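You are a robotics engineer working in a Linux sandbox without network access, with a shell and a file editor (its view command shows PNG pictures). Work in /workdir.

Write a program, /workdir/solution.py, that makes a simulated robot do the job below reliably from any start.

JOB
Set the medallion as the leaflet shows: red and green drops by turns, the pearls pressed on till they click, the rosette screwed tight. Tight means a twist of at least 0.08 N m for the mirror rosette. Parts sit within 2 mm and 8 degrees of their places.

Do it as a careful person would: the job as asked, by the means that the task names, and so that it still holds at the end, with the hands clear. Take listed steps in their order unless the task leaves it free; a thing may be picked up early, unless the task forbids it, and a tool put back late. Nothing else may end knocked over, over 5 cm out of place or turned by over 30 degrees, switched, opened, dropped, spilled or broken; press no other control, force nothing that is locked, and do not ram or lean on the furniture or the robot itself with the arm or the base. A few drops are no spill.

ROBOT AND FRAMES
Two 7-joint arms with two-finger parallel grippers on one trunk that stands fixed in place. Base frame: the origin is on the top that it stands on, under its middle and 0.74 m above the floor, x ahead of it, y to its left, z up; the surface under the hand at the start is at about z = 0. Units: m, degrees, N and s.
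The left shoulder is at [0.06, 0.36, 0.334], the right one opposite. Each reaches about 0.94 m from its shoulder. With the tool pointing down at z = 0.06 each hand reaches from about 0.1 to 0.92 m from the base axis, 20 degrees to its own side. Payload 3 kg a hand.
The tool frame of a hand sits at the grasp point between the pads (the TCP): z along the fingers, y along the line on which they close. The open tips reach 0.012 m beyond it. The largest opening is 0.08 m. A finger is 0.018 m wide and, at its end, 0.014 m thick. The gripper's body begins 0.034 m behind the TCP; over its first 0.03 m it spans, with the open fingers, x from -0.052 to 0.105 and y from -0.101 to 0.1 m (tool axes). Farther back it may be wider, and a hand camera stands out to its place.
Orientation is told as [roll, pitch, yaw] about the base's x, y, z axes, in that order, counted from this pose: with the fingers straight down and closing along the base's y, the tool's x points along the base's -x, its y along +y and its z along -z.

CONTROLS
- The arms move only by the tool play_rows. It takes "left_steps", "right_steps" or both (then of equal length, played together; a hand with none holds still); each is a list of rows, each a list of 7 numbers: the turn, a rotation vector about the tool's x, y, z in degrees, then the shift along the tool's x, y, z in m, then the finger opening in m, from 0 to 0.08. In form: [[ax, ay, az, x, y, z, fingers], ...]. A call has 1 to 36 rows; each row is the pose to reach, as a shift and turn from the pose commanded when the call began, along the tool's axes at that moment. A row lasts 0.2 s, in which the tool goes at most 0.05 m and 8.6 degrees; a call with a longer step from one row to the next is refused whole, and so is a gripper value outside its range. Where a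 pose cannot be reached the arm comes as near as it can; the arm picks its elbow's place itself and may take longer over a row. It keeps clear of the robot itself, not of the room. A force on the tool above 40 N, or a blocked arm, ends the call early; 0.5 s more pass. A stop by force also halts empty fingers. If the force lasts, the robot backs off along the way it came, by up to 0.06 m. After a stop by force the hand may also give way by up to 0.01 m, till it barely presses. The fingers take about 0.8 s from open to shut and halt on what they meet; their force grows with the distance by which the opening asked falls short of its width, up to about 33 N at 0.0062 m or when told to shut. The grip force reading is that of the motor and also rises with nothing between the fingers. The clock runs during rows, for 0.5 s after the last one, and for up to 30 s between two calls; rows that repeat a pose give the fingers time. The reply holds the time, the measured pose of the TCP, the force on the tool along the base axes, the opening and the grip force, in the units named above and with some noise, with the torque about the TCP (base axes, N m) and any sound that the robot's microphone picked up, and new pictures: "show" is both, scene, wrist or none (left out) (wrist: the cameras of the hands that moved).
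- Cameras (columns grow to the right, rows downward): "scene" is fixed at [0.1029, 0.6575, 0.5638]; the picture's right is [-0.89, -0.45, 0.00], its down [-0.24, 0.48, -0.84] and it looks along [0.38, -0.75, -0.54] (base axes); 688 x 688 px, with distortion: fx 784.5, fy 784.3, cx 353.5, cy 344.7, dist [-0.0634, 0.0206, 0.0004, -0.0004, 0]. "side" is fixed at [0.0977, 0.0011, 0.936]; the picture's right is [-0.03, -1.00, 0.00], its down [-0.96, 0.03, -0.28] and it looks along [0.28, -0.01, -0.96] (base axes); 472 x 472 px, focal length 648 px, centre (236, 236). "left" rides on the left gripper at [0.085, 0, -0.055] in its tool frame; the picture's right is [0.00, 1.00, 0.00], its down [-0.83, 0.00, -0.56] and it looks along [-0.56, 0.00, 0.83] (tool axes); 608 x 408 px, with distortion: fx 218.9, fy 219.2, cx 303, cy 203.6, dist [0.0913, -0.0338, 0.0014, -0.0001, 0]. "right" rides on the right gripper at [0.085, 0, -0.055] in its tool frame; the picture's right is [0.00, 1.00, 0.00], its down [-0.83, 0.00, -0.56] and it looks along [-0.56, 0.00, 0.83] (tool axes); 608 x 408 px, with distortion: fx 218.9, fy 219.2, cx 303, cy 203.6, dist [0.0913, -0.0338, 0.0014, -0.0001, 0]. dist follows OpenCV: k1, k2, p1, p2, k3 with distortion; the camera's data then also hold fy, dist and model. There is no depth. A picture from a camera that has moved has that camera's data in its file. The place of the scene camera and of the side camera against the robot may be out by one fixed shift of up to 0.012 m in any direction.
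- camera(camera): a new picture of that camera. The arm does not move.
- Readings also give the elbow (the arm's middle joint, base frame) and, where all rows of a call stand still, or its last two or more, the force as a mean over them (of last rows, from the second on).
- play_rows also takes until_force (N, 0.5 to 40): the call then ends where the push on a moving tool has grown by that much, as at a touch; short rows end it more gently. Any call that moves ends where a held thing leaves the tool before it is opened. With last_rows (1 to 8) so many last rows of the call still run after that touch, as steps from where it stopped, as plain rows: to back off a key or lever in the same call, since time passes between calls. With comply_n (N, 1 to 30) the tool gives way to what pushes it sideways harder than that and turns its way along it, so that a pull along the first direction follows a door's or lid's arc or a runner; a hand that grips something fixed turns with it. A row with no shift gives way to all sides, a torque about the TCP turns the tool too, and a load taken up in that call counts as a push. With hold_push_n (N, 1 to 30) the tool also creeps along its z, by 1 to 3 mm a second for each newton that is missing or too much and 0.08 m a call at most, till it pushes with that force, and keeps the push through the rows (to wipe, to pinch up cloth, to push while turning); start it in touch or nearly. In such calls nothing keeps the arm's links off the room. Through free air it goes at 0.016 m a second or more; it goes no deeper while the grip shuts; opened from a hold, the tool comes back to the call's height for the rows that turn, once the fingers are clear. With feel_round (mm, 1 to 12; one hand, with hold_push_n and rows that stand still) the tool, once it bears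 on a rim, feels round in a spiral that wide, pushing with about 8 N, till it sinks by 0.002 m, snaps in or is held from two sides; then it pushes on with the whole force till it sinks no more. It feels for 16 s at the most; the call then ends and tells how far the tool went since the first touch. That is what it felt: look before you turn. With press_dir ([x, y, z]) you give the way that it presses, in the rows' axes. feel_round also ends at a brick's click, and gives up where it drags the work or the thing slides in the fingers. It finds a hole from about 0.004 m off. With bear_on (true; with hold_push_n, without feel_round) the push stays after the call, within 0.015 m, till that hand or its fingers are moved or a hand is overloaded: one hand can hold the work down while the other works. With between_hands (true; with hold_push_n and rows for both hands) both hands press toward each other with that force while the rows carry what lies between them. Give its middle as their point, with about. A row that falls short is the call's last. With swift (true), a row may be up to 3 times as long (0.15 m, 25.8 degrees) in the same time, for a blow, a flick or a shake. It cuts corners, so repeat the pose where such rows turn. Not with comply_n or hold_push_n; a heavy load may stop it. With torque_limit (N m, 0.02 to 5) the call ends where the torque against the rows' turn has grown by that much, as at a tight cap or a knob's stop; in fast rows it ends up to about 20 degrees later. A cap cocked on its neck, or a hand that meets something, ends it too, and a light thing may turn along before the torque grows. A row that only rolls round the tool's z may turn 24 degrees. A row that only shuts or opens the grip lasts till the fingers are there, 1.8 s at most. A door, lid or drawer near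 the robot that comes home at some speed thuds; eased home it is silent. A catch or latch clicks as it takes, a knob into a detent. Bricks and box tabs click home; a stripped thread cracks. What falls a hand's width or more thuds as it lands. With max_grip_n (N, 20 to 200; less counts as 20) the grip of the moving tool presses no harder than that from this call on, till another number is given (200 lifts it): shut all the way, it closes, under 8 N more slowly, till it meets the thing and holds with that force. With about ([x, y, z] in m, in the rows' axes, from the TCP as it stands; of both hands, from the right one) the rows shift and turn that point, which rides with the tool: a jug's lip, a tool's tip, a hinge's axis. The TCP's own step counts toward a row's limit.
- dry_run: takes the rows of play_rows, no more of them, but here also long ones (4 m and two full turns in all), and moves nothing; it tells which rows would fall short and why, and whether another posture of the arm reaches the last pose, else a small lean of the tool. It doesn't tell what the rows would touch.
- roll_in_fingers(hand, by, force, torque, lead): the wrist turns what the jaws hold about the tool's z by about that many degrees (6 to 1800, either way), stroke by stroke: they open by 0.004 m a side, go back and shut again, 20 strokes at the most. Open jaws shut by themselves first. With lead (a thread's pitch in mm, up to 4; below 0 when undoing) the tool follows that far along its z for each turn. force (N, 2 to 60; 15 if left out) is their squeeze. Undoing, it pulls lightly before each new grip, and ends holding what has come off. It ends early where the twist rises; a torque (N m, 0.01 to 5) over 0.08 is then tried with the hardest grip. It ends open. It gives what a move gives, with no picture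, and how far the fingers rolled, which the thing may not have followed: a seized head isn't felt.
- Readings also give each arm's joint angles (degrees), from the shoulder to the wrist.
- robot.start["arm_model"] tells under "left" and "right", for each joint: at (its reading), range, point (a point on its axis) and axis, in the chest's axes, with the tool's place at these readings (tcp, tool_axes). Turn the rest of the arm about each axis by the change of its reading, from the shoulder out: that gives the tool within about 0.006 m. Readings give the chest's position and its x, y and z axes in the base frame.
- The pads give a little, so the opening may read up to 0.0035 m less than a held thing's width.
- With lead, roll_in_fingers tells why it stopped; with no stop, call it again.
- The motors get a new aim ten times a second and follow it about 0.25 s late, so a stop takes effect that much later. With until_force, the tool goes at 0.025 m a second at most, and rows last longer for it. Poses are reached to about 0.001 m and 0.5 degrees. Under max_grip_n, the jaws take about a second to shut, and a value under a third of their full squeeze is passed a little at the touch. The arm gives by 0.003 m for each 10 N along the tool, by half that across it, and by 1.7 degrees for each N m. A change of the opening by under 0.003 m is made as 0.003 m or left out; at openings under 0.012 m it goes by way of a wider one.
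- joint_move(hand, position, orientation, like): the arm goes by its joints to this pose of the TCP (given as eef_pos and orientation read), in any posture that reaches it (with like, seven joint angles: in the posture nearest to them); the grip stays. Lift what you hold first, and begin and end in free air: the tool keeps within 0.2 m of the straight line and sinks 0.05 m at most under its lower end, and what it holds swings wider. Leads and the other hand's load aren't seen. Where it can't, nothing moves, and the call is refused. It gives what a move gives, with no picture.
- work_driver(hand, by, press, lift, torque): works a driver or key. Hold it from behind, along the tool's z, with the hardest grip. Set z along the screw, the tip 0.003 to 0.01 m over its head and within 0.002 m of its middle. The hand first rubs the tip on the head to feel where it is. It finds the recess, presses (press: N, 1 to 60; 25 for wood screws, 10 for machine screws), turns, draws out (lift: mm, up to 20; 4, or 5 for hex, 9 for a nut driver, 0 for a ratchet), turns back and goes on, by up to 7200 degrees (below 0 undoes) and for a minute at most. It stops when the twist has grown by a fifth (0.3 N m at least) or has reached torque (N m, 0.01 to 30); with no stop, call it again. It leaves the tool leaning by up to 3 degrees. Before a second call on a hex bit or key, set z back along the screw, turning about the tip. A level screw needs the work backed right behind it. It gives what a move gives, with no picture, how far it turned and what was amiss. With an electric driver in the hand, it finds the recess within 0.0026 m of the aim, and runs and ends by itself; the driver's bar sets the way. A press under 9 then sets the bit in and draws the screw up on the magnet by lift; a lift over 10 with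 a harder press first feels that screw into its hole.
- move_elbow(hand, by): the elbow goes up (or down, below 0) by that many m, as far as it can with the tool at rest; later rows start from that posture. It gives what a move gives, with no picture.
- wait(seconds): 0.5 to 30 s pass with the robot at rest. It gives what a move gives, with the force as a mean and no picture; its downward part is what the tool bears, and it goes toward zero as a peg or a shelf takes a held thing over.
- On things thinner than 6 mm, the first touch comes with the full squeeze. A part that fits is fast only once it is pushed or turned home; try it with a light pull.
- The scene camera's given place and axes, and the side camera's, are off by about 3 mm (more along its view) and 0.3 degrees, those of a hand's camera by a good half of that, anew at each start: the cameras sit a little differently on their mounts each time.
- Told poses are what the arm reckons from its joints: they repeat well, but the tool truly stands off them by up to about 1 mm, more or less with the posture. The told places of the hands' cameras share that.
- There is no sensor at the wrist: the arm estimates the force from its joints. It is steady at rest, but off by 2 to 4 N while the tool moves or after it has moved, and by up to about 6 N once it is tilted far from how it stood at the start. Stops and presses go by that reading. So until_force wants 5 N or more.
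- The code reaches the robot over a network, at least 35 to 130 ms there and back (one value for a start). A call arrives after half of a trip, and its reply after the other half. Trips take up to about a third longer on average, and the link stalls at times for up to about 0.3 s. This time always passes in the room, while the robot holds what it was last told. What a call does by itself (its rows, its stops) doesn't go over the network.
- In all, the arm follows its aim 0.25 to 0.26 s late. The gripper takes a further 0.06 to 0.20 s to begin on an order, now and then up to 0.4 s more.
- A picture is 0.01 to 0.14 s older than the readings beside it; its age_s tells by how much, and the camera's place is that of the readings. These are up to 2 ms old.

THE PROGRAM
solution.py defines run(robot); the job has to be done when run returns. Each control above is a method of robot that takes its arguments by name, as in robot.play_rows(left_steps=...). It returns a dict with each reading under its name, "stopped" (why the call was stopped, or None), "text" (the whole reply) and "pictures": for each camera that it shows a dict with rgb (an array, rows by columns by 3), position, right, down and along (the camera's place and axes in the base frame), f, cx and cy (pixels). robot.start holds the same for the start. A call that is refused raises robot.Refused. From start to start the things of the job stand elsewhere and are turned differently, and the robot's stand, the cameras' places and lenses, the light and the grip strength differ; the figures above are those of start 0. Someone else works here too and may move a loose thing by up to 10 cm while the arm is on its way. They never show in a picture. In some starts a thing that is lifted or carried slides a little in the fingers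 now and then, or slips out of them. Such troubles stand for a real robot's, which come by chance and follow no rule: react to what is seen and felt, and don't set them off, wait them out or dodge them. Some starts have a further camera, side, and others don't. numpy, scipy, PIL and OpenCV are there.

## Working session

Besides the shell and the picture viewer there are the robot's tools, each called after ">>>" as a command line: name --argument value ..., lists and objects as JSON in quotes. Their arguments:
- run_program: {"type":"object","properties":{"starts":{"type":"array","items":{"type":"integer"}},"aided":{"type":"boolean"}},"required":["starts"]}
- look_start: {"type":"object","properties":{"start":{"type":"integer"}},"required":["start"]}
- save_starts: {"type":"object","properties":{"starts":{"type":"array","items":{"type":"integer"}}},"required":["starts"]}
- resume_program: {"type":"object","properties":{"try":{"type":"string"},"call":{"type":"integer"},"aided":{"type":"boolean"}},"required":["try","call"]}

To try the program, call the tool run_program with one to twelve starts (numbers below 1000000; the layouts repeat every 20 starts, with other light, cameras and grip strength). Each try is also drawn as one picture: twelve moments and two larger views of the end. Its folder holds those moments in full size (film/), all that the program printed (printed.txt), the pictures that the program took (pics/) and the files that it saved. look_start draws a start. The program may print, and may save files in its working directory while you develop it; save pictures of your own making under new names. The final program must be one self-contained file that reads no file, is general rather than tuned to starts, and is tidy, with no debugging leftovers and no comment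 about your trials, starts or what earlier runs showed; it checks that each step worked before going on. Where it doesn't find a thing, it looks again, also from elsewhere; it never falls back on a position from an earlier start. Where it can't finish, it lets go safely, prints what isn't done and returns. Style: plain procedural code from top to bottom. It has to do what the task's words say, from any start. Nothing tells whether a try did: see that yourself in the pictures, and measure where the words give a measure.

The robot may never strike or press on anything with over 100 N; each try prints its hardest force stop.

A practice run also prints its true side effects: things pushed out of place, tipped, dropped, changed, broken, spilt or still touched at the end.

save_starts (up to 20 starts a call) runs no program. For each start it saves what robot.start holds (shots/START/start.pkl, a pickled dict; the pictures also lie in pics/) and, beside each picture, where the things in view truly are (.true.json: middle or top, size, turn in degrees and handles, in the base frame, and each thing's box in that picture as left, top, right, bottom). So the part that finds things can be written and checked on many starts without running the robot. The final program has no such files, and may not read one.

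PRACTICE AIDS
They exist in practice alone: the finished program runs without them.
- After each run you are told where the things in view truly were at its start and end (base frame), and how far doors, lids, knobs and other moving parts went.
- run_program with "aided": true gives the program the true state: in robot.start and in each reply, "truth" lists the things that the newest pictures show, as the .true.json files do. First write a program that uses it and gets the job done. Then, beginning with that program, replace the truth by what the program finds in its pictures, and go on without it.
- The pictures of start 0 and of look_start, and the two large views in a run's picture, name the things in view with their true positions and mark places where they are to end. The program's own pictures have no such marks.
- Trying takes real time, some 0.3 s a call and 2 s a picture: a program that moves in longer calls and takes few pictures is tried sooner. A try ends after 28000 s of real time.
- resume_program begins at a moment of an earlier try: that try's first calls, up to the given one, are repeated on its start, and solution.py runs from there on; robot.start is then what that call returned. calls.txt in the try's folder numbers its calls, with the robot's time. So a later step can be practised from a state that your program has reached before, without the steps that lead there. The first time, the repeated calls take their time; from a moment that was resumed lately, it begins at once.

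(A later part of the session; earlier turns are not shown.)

```bash
cd /workdir && wc -l src/*.py && cat dev/hook.py dev/main.py dev/build.sh
```

```text
   80 src/1_base.py
  116 src/2_shapes.py
   81 src/3_room.py
  132 src/4_motion.py
  183 src/5_sight.py
  160 src/6_parts.py
  157 src/7_survey.py
  153 src/8_grasp.py
  411 src/9_job.py
 1473 total


# ---- dev hook: logs every call
import pickle as _pk, time as _tm, builtins as _bi
LOG=[]; TAG=['']; _OUT=[]
def print(*a,**k): _OUT.append(' '.join(map(str,a)))
class _Spy:
    def __init__(s,r): s.r=r; s.start=r.start; s.Refused=r.Refused; LOG.append(('start','start',{},r.start))
    def __getattr__(s,n):
        f=getattr(s.r,n)
        def g(**kw):
            t=_tm.time(); r=f(**kw); r['real']=_tm.time()-t
            LOG.append((TAG[0],n,{k:v for k,v in kw.items() if not k.endswith('steps')},r))
            ex=[l for l in r['text'].split('\n') if l and ('short' in l or not l.startswith(('left','right','chest','t:','every row'))) and n!='camera' and not l.endswith('.png')]
            if ex: print('      >>',len(LOG)-1,n,' / '.join(ex)[:330])
            return r
        return g
def _dump():
    out=[]
    for tag,n,kw,r in LOG:
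        r=dict(r)
        if r.get('pictures'):
            r['pictures']={c:dict(p,rgb=cv2.imencode('.png',p['rgb'])[1]) for c,p in r['pictures'].items()}
        out.append((tag,n,kw,r))
    _pk.dump(out,open('log.pkl','wb'))
    open('out.txt','w').write('\n'.join(_OUT)+'\n')
import traceback as _tb
np.set_printoptions(precision=1,suppress=True,linewidth=200)
_run=run
def run(robot):
    try: _run(_Spy(robot))
    except Exception: print(_tb.format_exc())
    finally:
        _dump(); _bi.print('\n'.join(l for l in _OUT if l.startswith(('END','Traceback')))[-600:])
cd /workdir; cat src/*.py dev/hook.py dev/main.py > solution.py; python -c "import solution"
```

```bash
cd /workdir && cat src/1_base.py src/3_room.py src/4_motion.py
```

```text
"""Set the medallion: three red drops, three green drops, six pearls, then the rosette.

Units are metres, degrees and newtons; places are in the base frame unless said otherwise.
A pose is a place p and a matrix R whose columns are the axes.
"""
from types import SimpleNamespace

import cv2
import numpy as np
from scipy.spatial import ConvexHull
from scipy.spatial.transform import Rotation

MM = 0.001
UP = np.array([0.0, 0.0, 1.0])
FINGERS_DOWN = np.diag([-1.0, 1.0, -1.0])
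SIDE = {"left": 1, "right": -1}
SHOULDER = {"left": np.array([0.06, 0.36]), "right": np.array([0.06, -0.36])}
LENS = np.array([0.085, 0.0, -0.055])

# What is known of the robot and the room; run() fills it.
S = SimpleNamespace()


# ---------------------------------------------------------------- geometry

def unit(v):
    v = np.asarray(v, float)
    return v / np.maximum(np.linalg.norm(v, axis=-1, keepdims=True), 1e-12)


def heading(degrees):
    a = np.radians(degrees)
    return np.stack([np.cos(a), np.sin(a), 0 * a], -1)


def bearing(v):
    return np.degrees(np.arctan2(v[..., 1], v[..., 0]))


def wrap(degrees):
    return (degrees + 180) % 360 - 180


def angle_between(a, b):
    return np.degrees(np.arccos(np.clip(np.sum(unit(a) * unit(b), -1), -1, 1)))


def turn(rotation_vector):
    return Rotation.from_rotvec(np.radians(rotation_vector)).as_matrix()


def turn_between(R, Q):
    """The rotation vector, along R's axes, that takes R to Q."""
    return Rotation.from_matrix(R.T @ Q).as_rotvec(degrees=True)


def swing(a, b):
    """The shortest rotation vector that takes direction a to direction b."""
    return unit(np.cross(a, b)) * angle_between(a, b)[..., None]


def tool_axes(yaw, pitch=0.0, roll=0.0):
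    """Fingers down, turned by yaw; a pitch below zero lowers the camera's side."""
    angles = np.stack(np.broadcast_arrays(roll, pitch, yaw), -1)
    return Rotation.from_euler("xyz", angles, degrees=True).as_matrix() @ FINGERS_DOWN


def lean_and_yaw(R):
    lean = swing(-UP, R[:, 2])
    return lean, bearing((turn(-lean) @ R @ FINGERS_DOWN)[:, 0])


def lattice(*axes):
    return np.stack(np.meshgrid(*axes, indexing="ij"), -1).reshape(-1, len(axes)).astype(float)


def box_skin(low, high, step):
    """Points on the faces of a box."""
    points = lattice(*[np.linspace(a, b, int(np.ceil((b - a) / step)) + 1) for a, b in zip(low, high)])
    return points[(np.isclose(points, low) | np.isclose(points, high)).any(1)]


# ---------------------------------------------------------------- the room as a map of heights

MAP_CORNER = np.array([0.0, -0.6])
MAP_SHAPE = (800, 1200)


def hand_skin():
    """Points on the shut hand, in the tool frame, and how far each moves as the fingers open."""
    finger = np.vstack([box_skin((-9, 0, -6), (9, 14.3, 12), 3), box_skin((-10, 0, -16), (10, 20, -11), 5),
                        box_skin((-11, 0, -34), (11, 26, -20), 7)])
    body = np.vstack([box_skin((-21, -103, -45), (21, 103, -34), 8), box_skin((-32, -104, -100), (32, 104, -42), 16),
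                      box_skin((-53, -17, -88), (-28, 17, -44), 12), box_skin((30, -17, -90), (106, 17, -42), 12),
                      box_skin((-55, -55, -280), (55, 55, -110), 55)])
    sides = np.repeat([0.5, -0.5, 0], [len(finger), len(finger), len(body)])
    return np.vstack([finger, finger * [1, -1, 1], body]) * MM, sides[:, None] * [0, 1, 0]


HAND_SKIN, HAND_SPREAD = hand_skin()


def hand_points(opening):
    return HAND_SKIN + np.asarray(opening)[..., None, None] * HAND_SPREAD


def map_cells(points):
    cells = np.rint((points[..., :2] - MAP_CORNER) / MM).astype(int)
    return np.clip(cells[..., 0], 0, MAP_SHAPE[0] - 1), np.clip(cells[..., 1], 0, MAP_SHAPE[1] - 1)


def raise_outline(heights, outline, top):
    cells = np.rint((outline[:, 1::-1] - MAP_CORNER[::-1]) / MM * 16).astype(np.int32)
    layer = cv2.fillPoly(np.zeros(MAP_SHAPE, np.float32), [cells], float(top), shift=4)
    np.maximum(heights, layer, out=heights)


def raise_points(heights, points):
    np.maximum.at(heights, map_cells(points), points[:, 2])


def seat_pose(seat):
    """The pose of a part that sits home in this seat."""
    R = S.frame.R @ turn(UP * seat.angle)
    return S.frame.p + R[:, 0] * seat.radius + UP * SHAPES[seat.kind].bottom, R


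def ground_map():
    """Heights of all but the parts."""
    heights = S.fixtures.copy()
    if S.frame is not None:
        raise_points(heights, placed(FRAME_RELIEF, S.frame.p, S.frame.R))
    return heights


def room_map(without=None):
    """Heights of all but what is held."""
    heights = ground_map()
    for seat in S.seats:
        if seat.filled:
            raise_points(heights, placed(SHAPES[seat.kind].skin, *seat_pose(seat)))
    for part in S.parts:
        if part is not without and part is not S.held:
            raise_points(heights, placed(SHAPES[part.kind].skin, part.p, part.R))
    return heights


def widened(heights, margin):
    """The map with every thing grown sideways by margin."""
    size = 2 * int(round(margin / MM)) + 1
    return cv2.dilate(heights, cv2.getStructuringElement(cv2.MORPH_ELLIPSE, (size, size)))


def headroom(heights, points):
    """How far each set of points could sink before it meets the map."""
    return (points[..., 2] - heights[map_cells(points)]).min(-1)


def placed(points, p, R):
    """Points of a body at one pose, or at each of many."""
    return points @ np.swapaxes(R, -1, -2) + np.asarray(p)[..., None, :]


# ---------------------------------------------------------------- moving the arms

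def measured(hand):
    roll, pitch, yaw = S.reply[hand + "_orientation"]
    return np.array(S.reply[hand + "_eef_pos"]), tool_axes(yaw, pitch, roll)


def held_pose():
    (p, R), (q, Q) = measured(S.hand), S.held.in_hand
    return p + R @ q, R @ Q


def rows_for(hand, poses, opening):
    """Rows count from the measured pose, so that each call makes good what the last one missed."""
    p0, R0 = measured(hand)
    return [[*map(float, turn_between(R0, R)), *map(float, R0.T @ (p - p0)), float(opening)] for p, R in poses]


def play(poses, opening=None, **options):
    """Play the poses as rows of the working hand. True if it got to the last one."""
    hand = S.hand
    S.opening[hand] = S.opening[hand] if opening is None else opening
    for first in range(0, len(poses), 36):
        batch = poses[first:first + 36]
        S.reply = S.robot.play_rows(**{hand + "_steps": rows_for(hand, batch, S.opening[hand])}, **options)
        p, R = measured(hand)
        missed = np.linalg.norm(p - batch[-1][0]) > 12 * MM or np.linalg.norm(turn_between(R, batch[-1][1])) > 3
        if S.reply["stopped"] or "short" in S.reply["text"] or missed:
            return False
    return True


def line(start, end, step=0.04):
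    """Rows along the straight way between two poses."""
    (p, R), (q, Q) = start, end
    rotation = turn_between(R, Q)
    count = int(max(np.linalg.norm(q - p) / step, np.linalg.norm(rotation) / 7.5)) + 1
    return [(p + (q - p) * t, R @ turn(rotation * t)) for t in np.arange(1, count + 1) / count]


def move(p, R, step=0.04, **options):
    return play(line(measured(S.hand), (p, R), step), **options)


def shift(by, step=0.04, **options):
    p, R = measured(S.hand)
    return move(p + by, R, step, **options)


def set_fingers(opening, **options):
    play([measured(S.hand)], opening, **options)
    return S.reply[S.hand + "_width"]


def wrist_twist(hand, p, yaw):
    """How far the last joint stands from the middle of its range, roughly."""
    return wrap(SIDE[hand] * (yaw - bearing(p[..., :2] - SHOULDER[hand])) + 70)


def strain(hand, p, R):
    """How awkward poses are for an arm: by the twist of its wrist, by its reach and by nearness to the robot."""
    twist = abs(wrist_twist(hand, p, bearing(R[..., 1]) - 90))
    reach = np.linalg.norm((p - 0.2 * R[..., 2])[..., :2] - SHOULDER[hand], axis=-1)
    tips = placed(np.array([[0, 0, 0], [0.1, 0, -0.06], [0, 0.1, -0.06], [0, -0.1, -0.06], [0, 0, -0.25]]), p, R)
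    gap = np.linalg.norm(tips[..., None, :2] - [SHOULDER["left"], SHOULDER["right"], [0, 0]], axis=-1).min((-1, -2))
    return (twist / 400 + np.maximum(twist - 115, 0) / 25 + np.maximum(abs(reach - 0.53) - 0.2, 0) / 0.04
            + np.maximum(0.135 - gap, 0) / 0.005)


def route(start, end, points, heights):
    """Rows from pose to pose: up, over whatever stands between, and straight down."""
    hand, (p, R), (q, Q) = S.hand, start, end
    (lean0, yaw0), (lean1, yaw1) = lean_and_yaw(R), lean_and_yaw(Q)
    sweep = wrap(bearing(q[:2] - SHOULDER[hand]) - bearing(p[:2] - SHOULDER[hand]))
    spin = sweep + SIDE[hand] * (wrist_twist(hand, q, yaw1) - wrist_twist(hand, p, yaw0))
    count = int(max(np.linalg.norm(q - p) / 0.01, (abs(spin) + np.linalg.norm(lean1 - lean0)) / 1.8)) // 4 * 4 + 4
    t = np.linspace(0, 1, count + 1)[:, None]
    places = p + (q - p) * t
    axes = turn(lean0 + (lean1 - lean0) * t) @ turn(UP * (yaw0 + spin * t)) @ FINGERS_DOWN
    lowest = places[:, 2] - headroom(heights, placed(points, places, axes)) + 8 * MM
    way = [start]
    for k in range(0, count + 1, 4):
        way.append((np.append(places[k, :2], max(places[k, 2], lowest[max(k - 4, 0):k + 5].max())), axes[k]))
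    way.append(end)
    moves = [(a, b) for a, b in zip(way, way[1:]) if np.linalg.norm(a[0] - b[0]) + np.abs(a[1] - b[1]).max() > 1e-6]
    return [row for a, b in moves for row in line(a, b, 0.042)] or [end]


def in_reach(*poses):
    """Ask the robot whether the working hand could go through these poses from where it stands."""
    stops = [measured(S.hand), *poses]
    rows = []
    for start, end in zip(stops, stops[1:]):
        way = route(start, end, hand_points(0.04)[::9], np.maximum(S.fixtures, 0.04))
        rows += [way[k] for k in np.unique(np.linspace(len(way) - 1, 0, 36 // len(poses)).round().astype(int))]
    try:
        return "short" not in S.robot.dry_run(**{S.hand + "_steps": rows_for(S.hand, rows, S.opening[S.hand])})["text"]
    except S.robot.Refused:
        return False


def travel(p, R, opening=None, **options):
    """Take the working hand and what it holds over everything to a pose."""
    opening = S.opening[S.hand] if opening is None else opening
    points = hand_points(max(opening, S.reply[S.hand + "_width"]))
    if S.held is not None:
        points = np.vstack([points, placed(SHAPES[S.held.kind].hull, *S.held.in_hand)])
    rows = route(measured(S.hand), (p, R), points, np.maximum(widened(room_map(), 6 * MM), 0.04))
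    return play(rows + rows[-1:], opening, **options)


def park():
    """Put the working hand high and aside."""
    place = np.array([0.38, SIDE[S.hand] * 0.5, 0.35])
    if not travel(place, tool_axes(0)):
        shift(UP * 0.05)
        S.reply = S.robot.joint_move(hand=S.hand, position=list(map(float, place)), orientation=[0.0, 0.0, 0.0])


def use(hand):
    if hand != S.hand:
        park()
        S.hand = hand


def look_from(p, R, opening=None):
    """The working hand's picture from this pose, or from as near to it as the hand gets."""
    if not travel(p, R, opening, show="wrist"):
        play([measured(S.hand)] * 2, show="wrist")
    return make_view(S.hand)
```

```bash
cd /workdir && cat src/9_job.py
```

```text
# ---------------------------------------------------------------- looking about

def loose_part(found, score=1.0):
    return SimpleNamespace(kind=found.kind, p=found.p, R=found.R, doubtful=False, score=score)


def sweep(x, ys, height):
    """Pictures of the working hand's side of the table, from the outside in."""
    side = SIDE[S.hand]
    R = tool_axes(-side * 90, 14)
    return [look_from(np.array([x, side * y, height]) - R @ LENS, R, 0.0) for y in ys]


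def calibrate():
    """Find the frame exactly, and how the working hand's camera sits, from pictures all round it."""
    turns = [tool_axes(-SIDE[S.hand] * yaw) for yaw in (10, 85, 160, 235)]
    return fit_frame([look_from(S.frame.p + UP * 0.046 - R[:, 0] * 0.03, R, 0.03) for R in turns], calibrate=True)


def survey():
    """Look over the whole table with both hands, each time from elsewhere, and list what lies there."""
    x, ys, height = SWEEPS[S.surveys % len(SWEEPS)]
    S.surveys += 1
    views = []
    for hand in sorted(SIDE, key=lambda hand: hand != S.hand):
        use(hand)
        views += sweep(x, ys, height)
        refind_frame(views)
        if not S.mount[hand].any() and S.frame is not None and calibrate() < 0.6:
            S.mount[hand] = np.zeros(6)
    if S.frame is None:
        return
    for view in views:
        place_camera(view)
    map_fixtures(views)
    S.parts = []
    for spot in coloured_spots(views):
        nearest = sorted(views, key=lambda view: -view_weight(view, spot[None])[0])[:3]
        found = identify([view for view in nearest if view_weight(view, spot[None])[0] > 0] or nearest, spot)
        if found is not None and is_new(found):
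            S.parts.append(loose_part(found))
    for spot, score in round_spots(views):
        found = SimpleNamespace(kind="pearl", p=spot, R=np.eye(3))
        if is_new(found):
            S.parts.append(loose_part(found, score))
    print("survey", S.frame.p, [(q.kind, (q.p * 1e3).round().tolist(), round(float(angle_between(q.R[:, 2], UP))), round(float(q.score), 2)) for q in S.parts])


def is_new(found, without=None):
    """Whether this isn't a part that is set or listed already."""
    known = [part.p for part in S.parts if part is not without] + [seat_pose(seat)[0] for seat in S.seats if seat.filled]
    return all(np.linalg.norm(found.p - p) > 9 * MM for p in known)


def refind_frame(views):
    """Take the frame's place from these pictures if it isn't where it was; its seats keep their order."""
    before, S.frame = S.frame, None
    found = find_frame(views)
    if found is not None and before is not None:
        yaw = bearing(before.R[:, 0])
        found.R = turn(UP * (yaw + wrap(6 * (bearing(found.R[:, 0]) - yaw)) / 6))
        if np.linalg.norm(found.p - before.p) < 4 * MM and np.linalg.norm(turn_between(found.R, before.R)) < 5:
            found = None
    S.frame = found or before


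def look_round(target, avoid=None):
    """Three close pictures of a place from different sides, and the hand's yaw for them."""
    lenses = np.array([[0.015, 0.06, -0.095], [0.015, -0.06, -0.095], [0.085, 0, -0.095]])
    yaws = np.arange(-180, 180, 15.0)
    R = np.repeat(tool_axes(yaws)[:, None], 3, 1)
    p = target + np.einsum("nkij,kj->nki", R, lenses - LENS)
    heights = room_map()
    lift = np.maximum(10 * MM - headroom(widened(heights, 6 * MM), placed(hand_points(0.04), p, R)), 0)
    p = p + lift[..., None] * UP
    rays = target + unit(p + R @ LENS - target)[..., None, :] * np.arange(0.025, 0.1, 0.004)[:, None]
    cost = np.sum(lift / 0.02 + strain(S.hand, p, R) + 2 * (headroom(heights, rays) < 0), 1)
    here, axes = measured(S.hand)
    cost += abs(wrist_twist(S.hand, target, yaws) - wrist_twist(S.hand, here, lean_and_yaw(axes)[1])) / 300
    if avoid is not None:
        cost += 10 * (abs(wrap(yaws - avoid)) < 100)
    best = cost.argmin()
    return [look_from(place, R[best, 0], 0.04) for place in p[best]], yaws[best]


def inspect(part):
    """Look closely at a listed part and put its entry right. Gives the pictures, or None if it isn't there."""
    views, yaw = look_round(part.p)
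    found = search_pearl(views, part.p) if part.kind == "pearl" else identify(views, part.p)
    if found is None or not is_new(found, part):
        return None
    part.doubtful = False
    if part.kind == "pearl":
        hole, evidence = hole_direction(views, found.p)
        if evidence > 0.25 or getattr(part, "refused", False):
            views += look_round(found.p, yaw)[0]
            found = search_pearl(views, found.p) or found
            hole, evidence = hole_direction(views, found.p)
            on_felt = (abs((found.p - S.board.p) @ S.board.R)[:2] < [0.1, 0.22]).all()
            if evidence > (0.5 if on_felt else 1.0):
                found.R = turn(swing(-UP, hole))
            part.doubtful = not on_felt
        print("  hole", evidence, angle_between(-hole, UP), found.score, found.ring)
    part.kind, part.p, part.R = found.kind, found.p, found.R
    print("  seen", part.kind, part.p * 1e3, "tilt", angle_between(part.R[:, 2], UP), "yaw", bearing(part.R[:, 0]), getattr(found, "area", 0))
    return views


def shows(view, kind, p, R):
    """Whether the picture shows such a part at this pose."""
    if kind == "pearl":
        return ring_score(view, p + lattice(*[[-MM, 0, MM]] * 3)).max() > 0.15
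    return colour_score([view], kind, p[None], R[None])[0] > 20


# ---------------------------------------------------------------- taking and setting

def holding():
    return S.reply[S.hand + "_width"] > 5 * MM


def fit_in_hand(view):
    """Put right by the picture where the held part sits. Gives how far that moved it, and how well it fits."""
    part = S.held
    part.p, part.R = before = held_pose()
    quality = fit_outline([view], part, np.zeros(MAP_SHAPE), [0.3 * MM, 0.3 * MM, 0.1 * MM, 1e-6, 1e-6, 0.05])
    p, R = measured(S.hand)
    part.in_hand = R.T @ (part.p - p), R.T @ part.R
    print("    in hand", part.in_hand[0] * 1e3, "moved", R.T @ (part.p - before[0]) * 1e3, turn_between(before[1], part.R), round(quality, 2))
    return np.linalg.norm(part.p - before[0]), quality


def take(part, grip):
    """Grip the part. False if the hand comes away empty."""
    view = look_from(*backed_off(grip), grip.opening)
    if not shows(view, part.kind, part.p, part.R):
        print("  not shown")
        return False
    if not (move(*backed_off(grip, 0.014), 4 * MM, until_force=7) and move(*backed_off(grip, 0.005), 3 * MM, until_force=7)):
        print("  descent stopped")
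        move(*backed_off(grip))
        return False
    move(grip.p, grip.R, 1.5 * MM, until_force=7)
    p, R = measured(S.hand)
    width = set_fingers(0.0, show="wrist" if grip.seat else "none")
    print("  grip", R.T @ (p - grip.p) * 1e3, "width", width, grip.width)
    if not holding():
        set_fingers(grip.opening)
        move(*backed_off(grip))
        return False
    S.held = part
    if grip.seat:
        middle = part.p + part.R @ SHAPES[part.kind].hold_middles[0]
        part.in_hand = R.T @ (part.p - p) - [0, R[:, 1] @ (middle - p), 0], R.T @ part.R
        moved, quality = fit_in_hand(make_view(S.hand))
        if moved > 2 * MM or not -3.5 * MM < width - grip.width < 1.2 * MM:
            grip.seat = None
    else:
        part.in_hand = grip.part_place - R.T @ (p - grip.p), grip.part_axes
    shift(UP * 0.015, 5 * MM)
    return True


def let_go(gap):
    """Open the fingers by this much on each side and draw them off."""
    part = S.held
    part.p, part.R = held_pose()
    set_fingers(S.reply[S.hand + "_width"] + 2 * gap)
    S.held = None
    shift(-0.02 * measured(S.hand)[1][:, 2], 5 * MM)


def put_down():
    """Set the held part on free felt."""
    pose = spare_pose(S.held)
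    if pose is None:
        print("  no spare pose")
    elif travel(pose.p + UP * 0.012, pose.R) and holding():
        move(pose.p - UP * 1.5 * MM, pose.R, 1.5 * MM, until_force=5)
        print("  down", (measured(S.hand)[0] - pose.p) * 1e3, pose.p * 1e3, S.reply[S.hand + "_orientation"], "tilt", angle_between(held_pose()[1][:, 2], UP))
    if holding() and held_pose()[0][2] > 0.035:
        shift(-UP * held_pose()[0][2], 3 * MM, until_force=5)
    let_go(4 * MM)


def pose_over(seat):
    """The hand's pose at which the held part is home in the seat."""
    p, R = seat_pose(seat)
    place, axes = S.held.in_hand
    if seat.kind in ("red", "green"):
        return hand_for((p, R), (place, axes))
    R = tool_axes(seat.yaw)
    return p - R @ place, R


def choose_seat(kind):
    """The open seat for a pearl or the rosette that the hand reaches most easily, its fingers along the frame's rim."""
    seats = [(seat, bearing(seat_pose(seat)[1][:, 0]) + flip) for seat in S.seats if seat.kind == kind and not seat.filled
             for flip in ((0, 180) if kind == "pearl" else range(0, 360, 15))]
    seat, seat.yaw = min(seats, key=lambda choice: strain(S.hand, seat_pose(choice[0])[0], tool_axes(choice[1])))
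    return seat


def lower_into(seat):
    """Bring the held part into its seat as far as it goes freely. False if it won't go in."""
    entry, rest = ENTRY[seat.kind]
    p, R = pose_over(seat)
    view = look_from(p + UP * 0.02, R)
    if not holding():
        return False
    moved, quality = fit_in_hand(view)
    before = S.frame.p
    fit = fit_frame([view])
    print("  frame", round(fit, 2), (S.frame.p - before) * 1e3, bearing(S.frame.R[:, 0]))
    if fit < 0.5:
        S.frame_lost = True
        return False
    if moved > 1.2 * MM:
        print("  slipped")
        return False
    p, R = pose_over(seat)
    for offset in [np.zeros(3)] + [R @ heading(a) * 1.6 * MM for a in (0, 180, 90, 270)] + [R @ heading(a) * 2.5 * MM for a in (45, 225, 135, 315)]:
        errors = []
        for height in (entry + 6 * MM, entry + 3.5 * MM, entry + 1.2 * MM):
            move(p + offset + UP * height, R, 3 * MM, until_force=6)
            errors.append(((measured(S.hand)[0] - p - offset - UP * height) @ R * 1e3).round(1).tolist())
        move(p + offset + UP * (rest - 1.5 * MM), R, 1 * MM, until_force=5)
        height = measured(S.hand)[0][2] - p[2]
        print("  lowered", errors, ((measured(S.hand)[0] - p - offset) @ R * 1e3).round(1), "height", round(height * 1e3, 1), S.reply[S.hand + "_force"])
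        if not holding():
            return False
        if height < (entry + rest) / 2 - 0.3 * MM:
            return True
        shift(UP * 7 * MM)
    return False


def press_pearl(seat):
    """Press the pearl on its pin with the shut fingertips till it clicks."""
    top = seat_pose(seat)[0] + UP * (PEARL_RADIUS + 0.012)
    R = tool_axes(seat.yaw)
    move(top + UP * 0.012, R)
    set_fingers(0.0)
    move(top + UP * 0.006, R)
    light = S.reply[S.hand + "_force"][2]
    move(top - UP * 2 * MM, R, 1 * MM, until_force=5)
    clicked = "click" in S.reply["text"]
    for _ in range(14):
        print("    press", ((measured(S.hand)[0] - top) * 1e3).round(1), S.reply[S.hand + "_force"])
        if clicked or abs(S.reply[S.hand + "_force"][2] - light) > 32 or measured(S.hand)[0][2] < top[2] - 3 * MM:
            break
        shift(-UP * 1.3 * MM)
        clicked = "click" in S.reply["text"]
    shift(UP * 0.025, 5 * MM)
    return clicked


def screw_rosette():
    """Turn the rosette on till the twist rises."""
    for _ in range(5):
        S.reply = S.robot.roll_in_fingers(hand=S.hand, by=540, force=20, torque=0.12, lead=0.8)
        print("  rolled", measured(S.hand)[0] * 1e3, S.reply[S.hand + "_orientation"])
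        if "rose to the torque" in S.reply["text"]:
            return True
    return False


def sits_home(views, seat):
    """Whether the pictures show the right part level and home in the seat."""
    p, R = seat_pose(seat)
    part = SimpleNamespace(kind=seat.kind, p=p, R=R)
    seat.filled = False
    quality = fit_outline(views, part, room_map(), [3 * MM] * 3 + [1e-6 if seat.kind == "pearl" else 0.1] * 3)
    seat.filled = True
    seen = [shows(view, seat.kind, part.p, part.R) for view in views]
    print("  home?", seat.kind, seat.angle, ((part.p - p) @ R * 1e3).round(1), turn_between(R, part.R).round(), round(quality, 2), seen)
    return np.linalg.norm(part.p - p) < 2 * MM and np.linalg.norm(turn_between(R, part.R)[:2]) < 10 and np.mean(seen) > 0.5


def check_seats(seats):
    """Look at the frame; a part that isn't home is listed as loose."""
    views = look_round(np.mean([seat_pose(seat)[0] for seat in seats], 0))[0]
    print("  frame", fit_frame(views), S.frame.p * 1e3, bearing(S.frame.R[:, 0]))
    for seat in seats:
        if not sits_home(views, seat):
            seat.filled = False
            p, R = seat_pose(seat)
            S.parts.append(loose_part(SimpleNamespace(kind=seat.kind, p=p, R=R)))


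def set_part(seat):
    """Set the held part. False if it is still in the hand or was lost on the way."""
    part = S.held
    if part.kind not in ("red", "green"):
        seat = choose_seat(part.kind)
    if not lower_into(seat):
        part.refused = True
        return False
    S.parts.remove(part)
    seat.filled = True
    if part.kind == "rosette":
        seat.fast = screw_rosette()
        S.opening[S.hand] = S.reply[S.hand + "_width"]
        S.held = None
        shift(UP * 0.03, 5 * MM)
    else:
        let_go(2.3 * MM if part.kind != "pearl" else 3.5 * MM)
        seat.fast = part.kind != "pearl" or press_pearl(seat)
    check_seats([seat])
    return True


def arm_for(part):
    """The arm that reaches the part best, rather the one at work; after failures, the other one too."""
    def trouble(hand):
        distance = np.linalg.norm(part.p[:2] - SHOULDER[hand])
        return max(abs(distance - 0.5) - 0.15, 0) / 0.05 + 0.3 * (hand != S.hand)
    arms = sorted(SIDE, key=trouble)
    return arms[failures_at(part) % 3 == 2 and trouble(arms[1]) < 3]


def failures_at(part):
    return sum(np.linalg.norm(part.p - place) < 0.02 for place in S.failures)


def advance(part):
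    """Take a part one step on: into its seat, or to where it lies better. False if nothing came of it."""
    kind = part.kind
    use(arm_for(part))
    print("==", S.reply["t"], S.hand, kind, part.p * 1e3)
    if inspect(part) is None:
        print("  not there")
        S.parts.remove(part)
        return False
    grip = setting_grip(part) if part.kind == S.step else None
    if grip is None or grip.cost > 2:
        other = moving_grip(part)
        print("  costs", grip and grip.cost, other and other.cost)
        if grip is None or (other is not None and other.cost + 1.5 < grip.cost):
            grip = other
    if grip is None:
        print("  no grip")
        return False
    print("  plan", bool(grip.seat), round(grip.cost, 2), grip.p * 1e3, Rotation.from_matrix(grip.R @ FINGERS_DOWN).as_euler("xyz", degrees=True), grip.opening)
    if not take(part, grip):
        return False
    if not (grip.seat and set_part(grip.seat)):
        if holding():
            put_down()
        else:
            print("  lost")
            let_go(0.01)
    return True


# ---------------------------------------------------------------- the job

SWEEPS = [(0.37, (0.40, 0.27, 0.14, 0.01), 0.24), (0.30, (0.42, 0.32, 0.22, 0.12, 0.02), 0.2), (0.42, (0.44, 0.34, 0.24, 0.14, 0.04), 0.22)]
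ENTRY = {"red": (0.004, 0.0), "green": (0.004, 0.0), "pearl": (0.008, 0.003), "rosette": (0.008, 0.0027)}


def leaflet_seats():
    """The seats in the leaflet's order; seen from above, it has a red drop on the right and a green one on the left."""
    plan = [("red", SEAT_RADIUS, (-90, 30, 150)), ("green", SEAT_RADIUS, (90, -30, -150)),
            ("pearl", PIN_RADIUS, range(0, 360, 60)), ("rosette", 0, [0])]
    return [SimpleNamespace(kind=kind, radius=radius, angle=angle, filled=False, fast=False)
            for kind, radius, angles in plan for angle in angles]


def next_part():
    """The likeliest loose part for the step at hand. A drop that lies face down may be of either colour."""
    parts = [part for part in S.parts if part.kind == S.step and failures_at(part) < (6 if part.score > 0.3 else 2)]
    if not parts and S.step in ("red", "green"):
        parts = [part for part in S.parts if part.kind in ("red", "green") and part.R[2, 2] < -0.5 and failures_at(part) < 6]
    return min(parts, default=None, key=lambda part: failures_at(part) + (arm_for(part) != S.hand) * 0.5 - 2 * min(part.score, 0.3) / 0.3)


def do_job():
    for _ in range(70):
        open_seats = [seat for seat in S.seats if not seat.filled]
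        if not open_seats:
            check_seats(S.seats)
            if all(seat.filled for seat in S.seats):
                return
            continue
        S.step = open_seats[0].kind
        part = None if S.frame_lost else next_part()
        if part is None:
            if S.surveys >= 5:
                return
            S.frame_lost = False
            survey()
        else:
            place = part.p
            if not advance(part):
                S.failures.append(place)


def run(robot):
    S.robot, S.reply, S.rng = robot, robot.start, np.random.default_rng(0)
    S.opening = {hand: robot.start[hand + "_width"] for hand in SIDE}
    S.mount = {hand: np.zeros(6) for hand in SIDE}
    S.fixtures, S.frame, S.frame_lost = np.zeros(MAP_SHAPE, np.float32), None, False
    S.seats, S.parts, S.held, S.failures, S.surveys = leaflet_seats(), [], None, [], 0
    S.hand = "left"
    use("right")
    do_job()
    park()
    print("END", S.reply["t"], [(seat.kind, seat.filled, seat.fast) for seat in S.seats if not (seat.filled and seat.fast)])
```

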